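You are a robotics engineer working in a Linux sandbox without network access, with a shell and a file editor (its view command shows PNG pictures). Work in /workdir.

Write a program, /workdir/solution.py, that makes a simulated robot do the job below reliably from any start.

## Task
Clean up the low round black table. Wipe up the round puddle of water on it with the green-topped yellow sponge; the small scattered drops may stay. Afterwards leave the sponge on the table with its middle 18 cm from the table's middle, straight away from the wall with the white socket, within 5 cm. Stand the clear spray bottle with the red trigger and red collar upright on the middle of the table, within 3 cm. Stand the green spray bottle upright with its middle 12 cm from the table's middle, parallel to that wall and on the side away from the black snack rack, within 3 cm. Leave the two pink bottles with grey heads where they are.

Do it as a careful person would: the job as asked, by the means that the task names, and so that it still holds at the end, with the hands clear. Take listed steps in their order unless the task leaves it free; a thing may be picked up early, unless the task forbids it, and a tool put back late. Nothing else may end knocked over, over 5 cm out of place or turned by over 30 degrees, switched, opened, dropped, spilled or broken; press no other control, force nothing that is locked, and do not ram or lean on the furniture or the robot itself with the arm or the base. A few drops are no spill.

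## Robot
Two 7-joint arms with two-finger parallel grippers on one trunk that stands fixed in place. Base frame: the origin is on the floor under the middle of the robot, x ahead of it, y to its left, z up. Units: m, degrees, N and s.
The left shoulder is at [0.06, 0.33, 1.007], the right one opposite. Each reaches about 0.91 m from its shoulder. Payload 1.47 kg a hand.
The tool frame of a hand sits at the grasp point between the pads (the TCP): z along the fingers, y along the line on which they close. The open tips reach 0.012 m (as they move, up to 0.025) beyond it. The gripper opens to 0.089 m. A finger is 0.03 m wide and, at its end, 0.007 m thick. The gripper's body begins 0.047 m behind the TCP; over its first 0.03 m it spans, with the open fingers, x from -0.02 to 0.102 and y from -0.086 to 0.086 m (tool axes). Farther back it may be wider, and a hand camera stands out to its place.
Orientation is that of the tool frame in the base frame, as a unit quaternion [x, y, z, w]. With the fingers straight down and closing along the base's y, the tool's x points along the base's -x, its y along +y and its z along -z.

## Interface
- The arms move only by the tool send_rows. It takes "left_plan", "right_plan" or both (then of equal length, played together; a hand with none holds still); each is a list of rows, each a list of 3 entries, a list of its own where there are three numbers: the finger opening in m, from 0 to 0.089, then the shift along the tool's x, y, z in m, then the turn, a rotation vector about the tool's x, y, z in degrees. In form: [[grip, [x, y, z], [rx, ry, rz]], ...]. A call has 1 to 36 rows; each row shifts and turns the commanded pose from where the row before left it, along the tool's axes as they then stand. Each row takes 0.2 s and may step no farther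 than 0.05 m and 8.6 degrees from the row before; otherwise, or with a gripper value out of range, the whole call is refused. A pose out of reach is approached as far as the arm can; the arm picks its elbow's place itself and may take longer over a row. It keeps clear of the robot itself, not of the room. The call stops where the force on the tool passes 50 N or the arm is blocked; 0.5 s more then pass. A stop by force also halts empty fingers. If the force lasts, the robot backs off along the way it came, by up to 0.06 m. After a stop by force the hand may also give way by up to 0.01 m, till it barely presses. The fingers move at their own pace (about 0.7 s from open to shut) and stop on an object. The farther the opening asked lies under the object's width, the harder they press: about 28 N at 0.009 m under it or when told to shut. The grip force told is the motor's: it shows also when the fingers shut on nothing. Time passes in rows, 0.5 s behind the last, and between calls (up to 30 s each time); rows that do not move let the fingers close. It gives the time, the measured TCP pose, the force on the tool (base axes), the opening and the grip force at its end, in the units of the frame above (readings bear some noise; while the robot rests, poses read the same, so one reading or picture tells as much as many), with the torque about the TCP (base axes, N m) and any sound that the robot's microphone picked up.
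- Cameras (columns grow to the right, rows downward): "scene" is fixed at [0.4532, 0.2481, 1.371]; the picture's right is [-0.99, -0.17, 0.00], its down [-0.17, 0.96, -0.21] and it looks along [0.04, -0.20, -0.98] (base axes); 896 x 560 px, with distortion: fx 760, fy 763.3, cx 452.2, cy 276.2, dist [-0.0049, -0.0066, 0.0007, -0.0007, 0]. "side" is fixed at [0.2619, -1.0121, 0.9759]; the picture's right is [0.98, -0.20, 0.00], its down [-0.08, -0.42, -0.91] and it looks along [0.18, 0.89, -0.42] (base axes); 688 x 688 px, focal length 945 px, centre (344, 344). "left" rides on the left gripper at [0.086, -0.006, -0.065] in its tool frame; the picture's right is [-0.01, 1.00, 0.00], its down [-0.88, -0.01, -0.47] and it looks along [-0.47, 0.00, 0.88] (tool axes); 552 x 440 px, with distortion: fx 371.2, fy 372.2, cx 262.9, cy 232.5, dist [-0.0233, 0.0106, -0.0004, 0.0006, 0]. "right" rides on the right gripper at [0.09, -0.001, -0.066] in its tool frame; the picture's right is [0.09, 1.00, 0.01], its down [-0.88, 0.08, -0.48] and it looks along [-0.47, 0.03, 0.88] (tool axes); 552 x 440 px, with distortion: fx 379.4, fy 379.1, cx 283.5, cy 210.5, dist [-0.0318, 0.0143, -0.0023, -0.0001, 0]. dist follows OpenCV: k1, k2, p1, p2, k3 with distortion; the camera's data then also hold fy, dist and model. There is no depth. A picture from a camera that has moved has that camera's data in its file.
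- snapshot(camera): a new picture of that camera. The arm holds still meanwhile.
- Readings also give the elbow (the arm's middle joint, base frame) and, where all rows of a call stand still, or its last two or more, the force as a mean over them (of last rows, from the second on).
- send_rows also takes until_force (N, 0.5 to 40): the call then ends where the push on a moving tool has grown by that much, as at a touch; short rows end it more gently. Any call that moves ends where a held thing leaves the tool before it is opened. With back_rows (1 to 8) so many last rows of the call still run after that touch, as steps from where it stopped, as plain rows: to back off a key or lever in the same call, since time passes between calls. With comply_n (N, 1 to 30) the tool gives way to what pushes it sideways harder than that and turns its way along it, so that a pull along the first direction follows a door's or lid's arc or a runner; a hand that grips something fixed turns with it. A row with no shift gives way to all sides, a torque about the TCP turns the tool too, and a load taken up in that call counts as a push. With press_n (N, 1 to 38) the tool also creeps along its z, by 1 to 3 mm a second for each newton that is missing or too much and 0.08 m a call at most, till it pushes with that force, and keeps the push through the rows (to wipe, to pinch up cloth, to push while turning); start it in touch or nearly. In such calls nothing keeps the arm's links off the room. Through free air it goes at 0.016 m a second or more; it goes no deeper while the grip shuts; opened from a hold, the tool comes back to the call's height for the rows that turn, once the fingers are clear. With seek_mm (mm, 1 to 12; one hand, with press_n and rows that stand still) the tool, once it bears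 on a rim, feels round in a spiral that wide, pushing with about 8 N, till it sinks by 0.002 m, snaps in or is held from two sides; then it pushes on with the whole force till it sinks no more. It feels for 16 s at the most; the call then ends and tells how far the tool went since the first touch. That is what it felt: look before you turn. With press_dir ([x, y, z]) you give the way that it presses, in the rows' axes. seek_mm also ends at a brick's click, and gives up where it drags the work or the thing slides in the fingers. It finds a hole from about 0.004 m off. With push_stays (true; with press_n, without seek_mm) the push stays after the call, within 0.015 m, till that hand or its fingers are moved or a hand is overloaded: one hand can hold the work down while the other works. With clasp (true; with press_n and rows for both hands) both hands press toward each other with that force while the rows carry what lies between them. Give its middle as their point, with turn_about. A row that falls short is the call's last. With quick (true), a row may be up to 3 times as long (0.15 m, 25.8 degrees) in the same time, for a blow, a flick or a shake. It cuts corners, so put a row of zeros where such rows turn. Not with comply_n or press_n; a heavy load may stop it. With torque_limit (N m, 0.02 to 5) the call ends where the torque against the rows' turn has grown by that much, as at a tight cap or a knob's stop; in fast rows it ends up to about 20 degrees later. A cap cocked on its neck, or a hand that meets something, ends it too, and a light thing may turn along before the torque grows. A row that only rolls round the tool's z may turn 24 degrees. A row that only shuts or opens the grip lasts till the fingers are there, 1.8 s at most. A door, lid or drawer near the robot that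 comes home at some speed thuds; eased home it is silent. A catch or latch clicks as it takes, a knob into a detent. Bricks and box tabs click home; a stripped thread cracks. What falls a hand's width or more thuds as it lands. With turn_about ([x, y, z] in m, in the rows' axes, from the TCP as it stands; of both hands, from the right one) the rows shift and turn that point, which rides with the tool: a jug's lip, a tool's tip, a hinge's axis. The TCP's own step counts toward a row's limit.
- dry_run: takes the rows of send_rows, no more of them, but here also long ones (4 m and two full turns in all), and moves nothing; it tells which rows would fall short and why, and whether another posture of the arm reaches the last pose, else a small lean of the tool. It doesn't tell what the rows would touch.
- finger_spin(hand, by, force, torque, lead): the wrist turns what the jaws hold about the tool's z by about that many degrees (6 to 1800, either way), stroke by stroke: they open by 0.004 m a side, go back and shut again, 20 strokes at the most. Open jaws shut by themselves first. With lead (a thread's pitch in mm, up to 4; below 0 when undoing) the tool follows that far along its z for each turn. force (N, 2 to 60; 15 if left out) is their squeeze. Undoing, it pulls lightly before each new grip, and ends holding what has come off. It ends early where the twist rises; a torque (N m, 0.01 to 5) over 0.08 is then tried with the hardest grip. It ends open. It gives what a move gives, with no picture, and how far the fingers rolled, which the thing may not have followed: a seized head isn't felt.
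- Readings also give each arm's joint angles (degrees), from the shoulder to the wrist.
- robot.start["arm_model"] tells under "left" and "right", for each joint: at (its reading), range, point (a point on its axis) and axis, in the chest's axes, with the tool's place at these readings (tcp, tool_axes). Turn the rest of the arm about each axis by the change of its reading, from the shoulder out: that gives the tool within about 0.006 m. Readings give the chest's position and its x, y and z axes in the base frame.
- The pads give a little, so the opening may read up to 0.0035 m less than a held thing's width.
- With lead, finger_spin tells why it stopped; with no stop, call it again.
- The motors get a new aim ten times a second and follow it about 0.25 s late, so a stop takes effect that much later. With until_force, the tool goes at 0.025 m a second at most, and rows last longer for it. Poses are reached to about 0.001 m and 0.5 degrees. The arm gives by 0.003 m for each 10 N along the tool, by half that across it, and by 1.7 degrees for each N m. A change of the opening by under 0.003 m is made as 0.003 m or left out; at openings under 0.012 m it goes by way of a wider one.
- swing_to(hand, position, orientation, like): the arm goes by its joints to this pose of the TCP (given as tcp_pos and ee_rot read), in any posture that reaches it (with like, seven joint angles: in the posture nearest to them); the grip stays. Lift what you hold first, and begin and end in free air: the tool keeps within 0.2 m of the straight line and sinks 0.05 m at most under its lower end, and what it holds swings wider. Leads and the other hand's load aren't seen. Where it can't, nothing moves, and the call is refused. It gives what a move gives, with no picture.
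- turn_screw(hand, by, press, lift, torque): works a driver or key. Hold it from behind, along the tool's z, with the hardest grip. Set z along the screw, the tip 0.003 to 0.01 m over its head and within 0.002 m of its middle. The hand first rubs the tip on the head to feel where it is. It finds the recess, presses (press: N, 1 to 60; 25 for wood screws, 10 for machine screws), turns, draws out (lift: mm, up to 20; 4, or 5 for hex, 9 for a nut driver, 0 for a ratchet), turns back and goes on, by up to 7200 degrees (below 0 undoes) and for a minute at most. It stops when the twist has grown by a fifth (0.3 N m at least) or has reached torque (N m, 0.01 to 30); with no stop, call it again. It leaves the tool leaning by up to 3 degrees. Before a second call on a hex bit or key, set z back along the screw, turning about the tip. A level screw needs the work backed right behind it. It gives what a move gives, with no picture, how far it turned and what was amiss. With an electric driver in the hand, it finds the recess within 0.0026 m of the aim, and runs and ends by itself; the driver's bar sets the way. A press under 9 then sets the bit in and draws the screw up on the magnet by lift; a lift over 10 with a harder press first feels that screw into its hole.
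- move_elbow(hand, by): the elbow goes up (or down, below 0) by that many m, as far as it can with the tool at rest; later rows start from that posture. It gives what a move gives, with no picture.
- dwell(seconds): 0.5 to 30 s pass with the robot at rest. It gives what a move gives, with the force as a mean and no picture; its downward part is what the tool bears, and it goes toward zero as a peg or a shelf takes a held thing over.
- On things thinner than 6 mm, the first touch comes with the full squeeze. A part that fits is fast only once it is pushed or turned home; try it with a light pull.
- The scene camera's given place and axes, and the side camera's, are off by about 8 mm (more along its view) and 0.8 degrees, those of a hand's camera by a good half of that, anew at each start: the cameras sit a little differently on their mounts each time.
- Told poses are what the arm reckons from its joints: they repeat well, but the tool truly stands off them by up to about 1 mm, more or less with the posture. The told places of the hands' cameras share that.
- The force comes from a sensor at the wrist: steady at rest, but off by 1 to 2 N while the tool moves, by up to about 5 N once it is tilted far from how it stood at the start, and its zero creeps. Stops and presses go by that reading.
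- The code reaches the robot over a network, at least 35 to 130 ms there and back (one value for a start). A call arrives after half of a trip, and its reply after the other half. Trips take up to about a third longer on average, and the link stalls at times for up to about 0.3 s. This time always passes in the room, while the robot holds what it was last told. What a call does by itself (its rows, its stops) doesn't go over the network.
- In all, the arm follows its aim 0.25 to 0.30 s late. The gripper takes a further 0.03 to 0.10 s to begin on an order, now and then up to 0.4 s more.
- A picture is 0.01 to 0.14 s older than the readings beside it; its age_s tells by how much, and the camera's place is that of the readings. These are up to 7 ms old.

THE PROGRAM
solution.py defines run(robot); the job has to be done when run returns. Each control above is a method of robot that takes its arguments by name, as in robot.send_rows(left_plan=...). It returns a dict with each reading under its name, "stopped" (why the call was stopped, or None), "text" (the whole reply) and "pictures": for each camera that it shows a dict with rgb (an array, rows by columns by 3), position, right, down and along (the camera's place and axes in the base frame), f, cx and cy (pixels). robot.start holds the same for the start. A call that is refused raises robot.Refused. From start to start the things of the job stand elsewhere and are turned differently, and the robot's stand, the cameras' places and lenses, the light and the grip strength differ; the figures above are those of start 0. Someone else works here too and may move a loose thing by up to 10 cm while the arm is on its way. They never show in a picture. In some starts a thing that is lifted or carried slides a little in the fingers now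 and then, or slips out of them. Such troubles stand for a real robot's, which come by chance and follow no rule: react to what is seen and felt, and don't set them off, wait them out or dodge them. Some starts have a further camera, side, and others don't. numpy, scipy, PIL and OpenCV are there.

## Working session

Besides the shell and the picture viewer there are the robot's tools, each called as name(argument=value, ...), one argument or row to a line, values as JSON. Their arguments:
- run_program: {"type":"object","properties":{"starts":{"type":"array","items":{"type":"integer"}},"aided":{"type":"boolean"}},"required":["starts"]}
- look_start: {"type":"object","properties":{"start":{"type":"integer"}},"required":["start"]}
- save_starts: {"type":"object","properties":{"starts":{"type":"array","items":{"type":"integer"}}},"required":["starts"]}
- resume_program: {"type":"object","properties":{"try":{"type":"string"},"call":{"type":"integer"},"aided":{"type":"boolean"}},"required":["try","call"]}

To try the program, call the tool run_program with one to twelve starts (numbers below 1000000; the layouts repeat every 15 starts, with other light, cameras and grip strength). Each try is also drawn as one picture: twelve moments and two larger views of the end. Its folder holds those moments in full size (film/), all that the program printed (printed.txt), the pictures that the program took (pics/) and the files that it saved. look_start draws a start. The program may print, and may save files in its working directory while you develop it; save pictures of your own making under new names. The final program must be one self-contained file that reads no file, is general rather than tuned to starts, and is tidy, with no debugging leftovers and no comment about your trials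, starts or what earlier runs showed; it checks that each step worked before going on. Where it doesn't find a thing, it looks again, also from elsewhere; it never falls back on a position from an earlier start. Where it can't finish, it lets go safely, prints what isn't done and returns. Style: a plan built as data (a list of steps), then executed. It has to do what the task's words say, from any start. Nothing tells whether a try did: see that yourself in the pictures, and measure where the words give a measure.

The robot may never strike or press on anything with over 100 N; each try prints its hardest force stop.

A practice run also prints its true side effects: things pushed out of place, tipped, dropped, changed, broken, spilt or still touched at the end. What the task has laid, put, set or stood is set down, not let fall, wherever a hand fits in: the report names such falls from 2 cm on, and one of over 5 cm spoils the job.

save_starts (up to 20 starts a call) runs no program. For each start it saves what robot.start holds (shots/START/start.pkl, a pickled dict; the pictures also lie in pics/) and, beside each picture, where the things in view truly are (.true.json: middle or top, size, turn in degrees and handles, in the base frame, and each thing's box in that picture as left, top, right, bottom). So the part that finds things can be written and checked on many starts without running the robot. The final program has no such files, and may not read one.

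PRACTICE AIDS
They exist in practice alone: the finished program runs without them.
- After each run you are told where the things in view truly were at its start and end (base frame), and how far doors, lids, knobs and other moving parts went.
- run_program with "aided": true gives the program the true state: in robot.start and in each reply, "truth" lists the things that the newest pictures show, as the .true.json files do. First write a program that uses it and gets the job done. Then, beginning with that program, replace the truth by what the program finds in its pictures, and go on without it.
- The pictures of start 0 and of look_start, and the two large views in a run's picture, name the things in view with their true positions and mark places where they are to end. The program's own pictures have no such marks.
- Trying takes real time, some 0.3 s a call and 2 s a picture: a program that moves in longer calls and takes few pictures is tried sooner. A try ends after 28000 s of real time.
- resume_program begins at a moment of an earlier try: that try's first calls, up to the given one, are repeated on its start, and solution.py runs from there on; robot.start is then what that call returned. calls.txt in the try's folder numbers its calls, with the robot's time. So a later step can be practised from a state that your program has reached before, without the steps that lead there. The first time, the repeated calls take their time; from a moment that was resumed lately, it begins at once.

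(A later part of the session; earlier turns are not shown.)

View /workdir/dev/ends18.png

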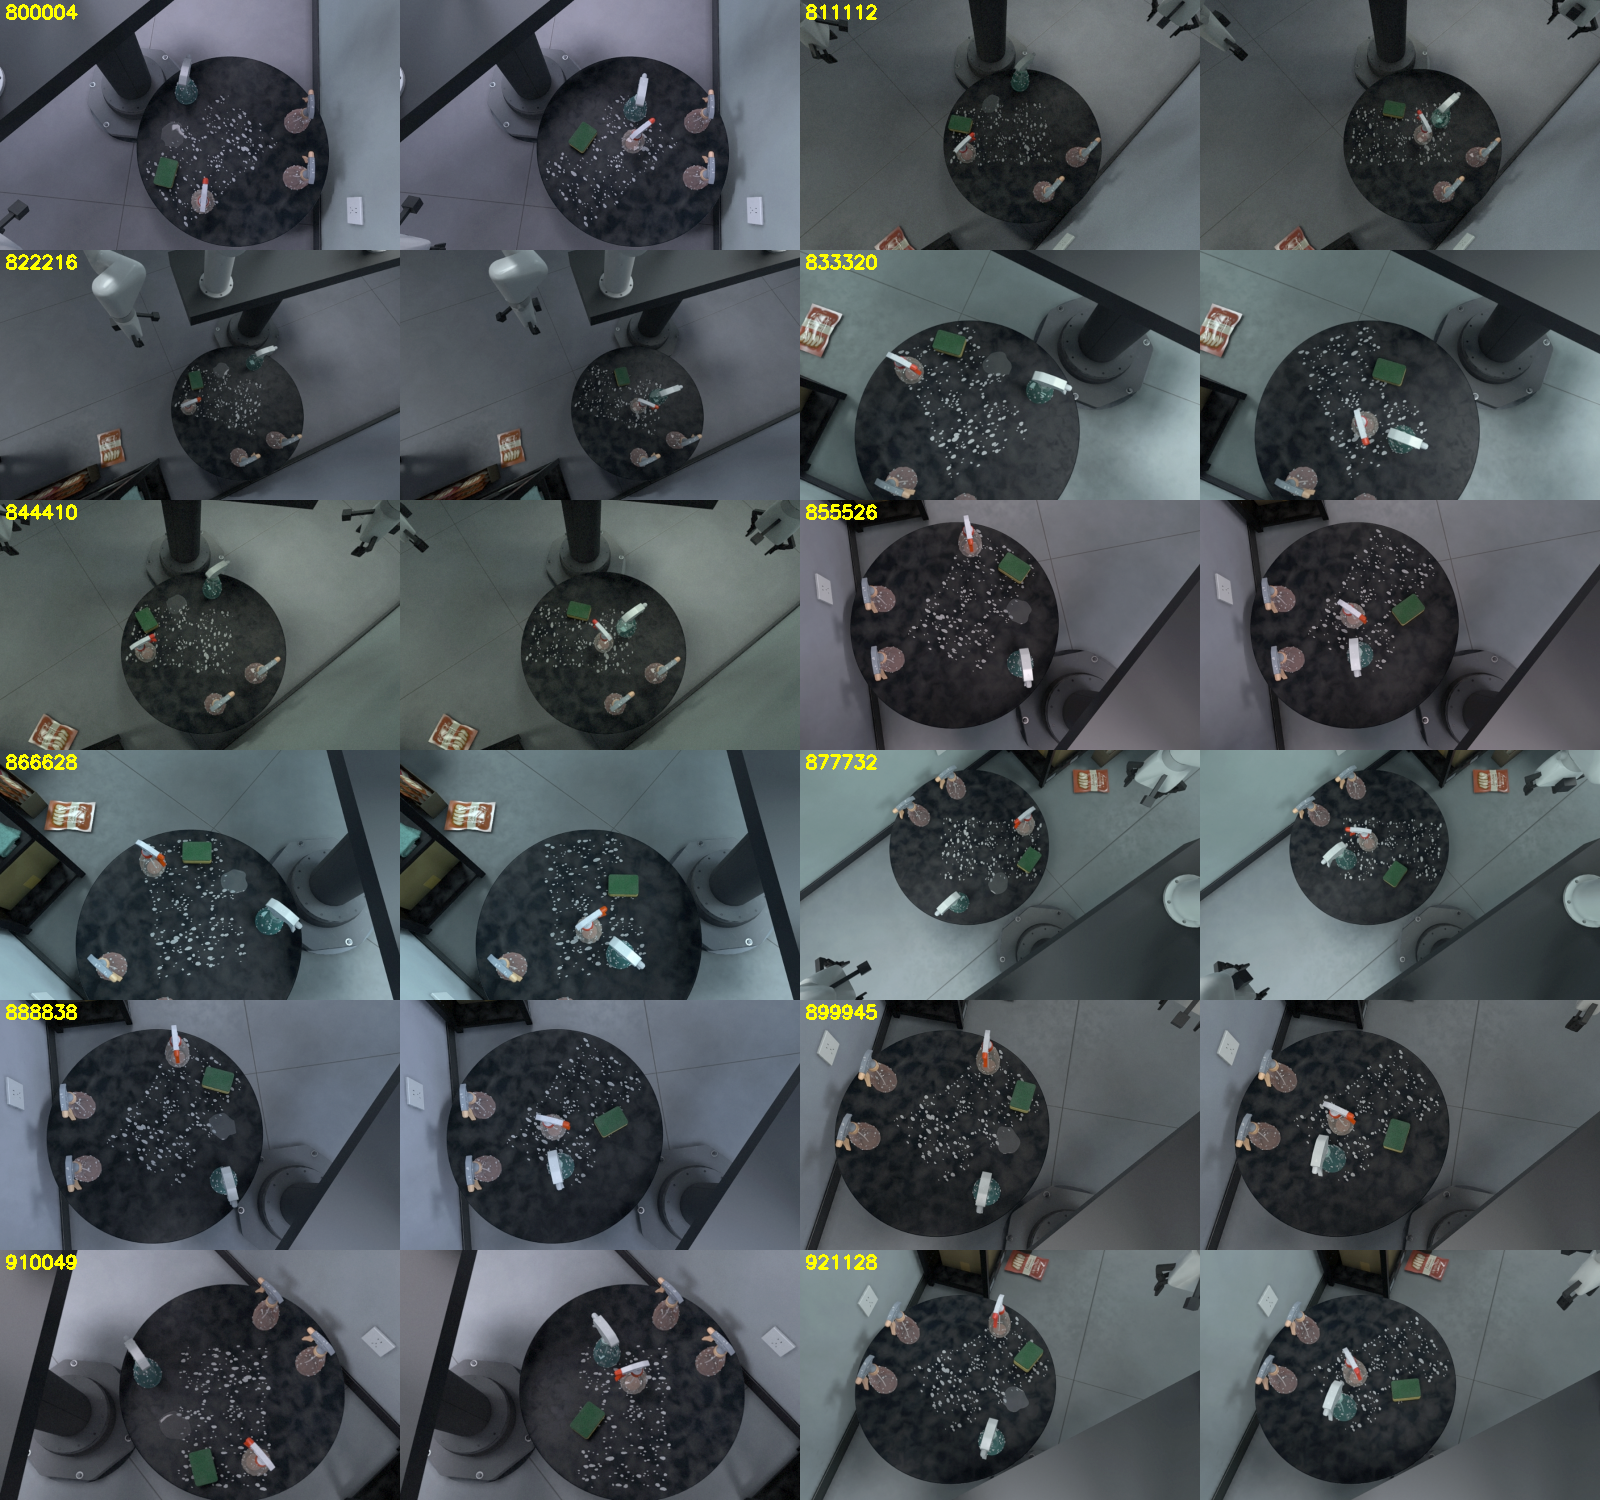

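View /workdir/runs/018_start877732/film.png

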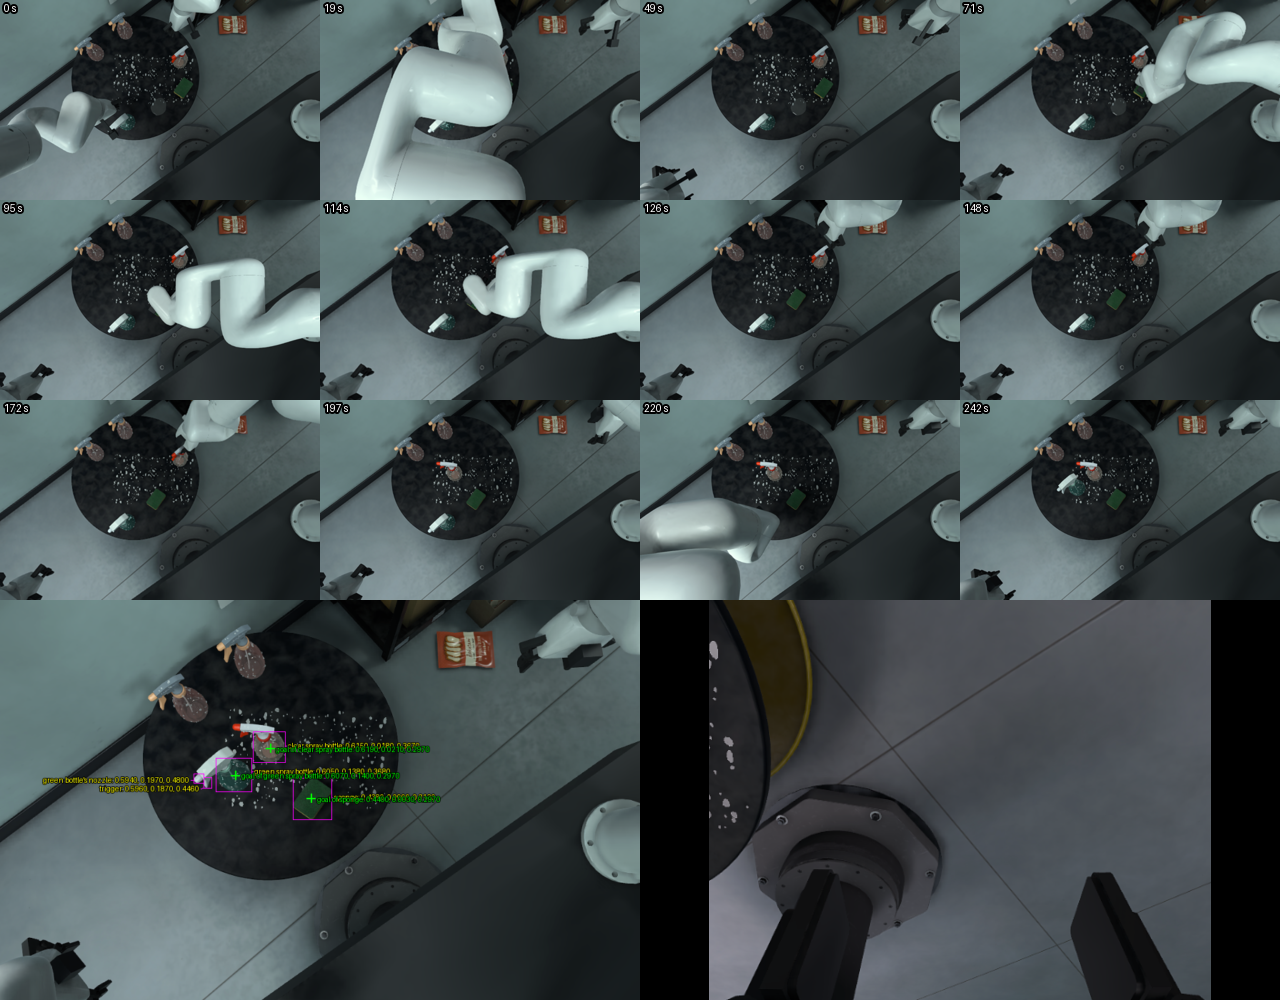

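```bash
cd /workdir/runs && for s in 866628 822216 800004 910049; do echo -n "$s: "; awk '{print $4}' 018_start$s/calls.txt | sort | uniq -c | tr -s ' \n' ' '; echo; done; grep -L 'NOT done' 018_*/printed.txt | wc -l; grep -l Setback 018_*/printed.txt
```

```text
866628:  19 dry_run 58 send_rows 39 snapshot 3 swing_to 
822216:  87 dry_run 72 send_rows 49 snapshot 5 swing_to 
800004:  23 dry_run 73 send_rows 50 snapshot 4 swing_to 
910049:  21 dry_run 72 send_rows 49 snapshot 4 swing_to 
12
018_start877732/printed.txt
```

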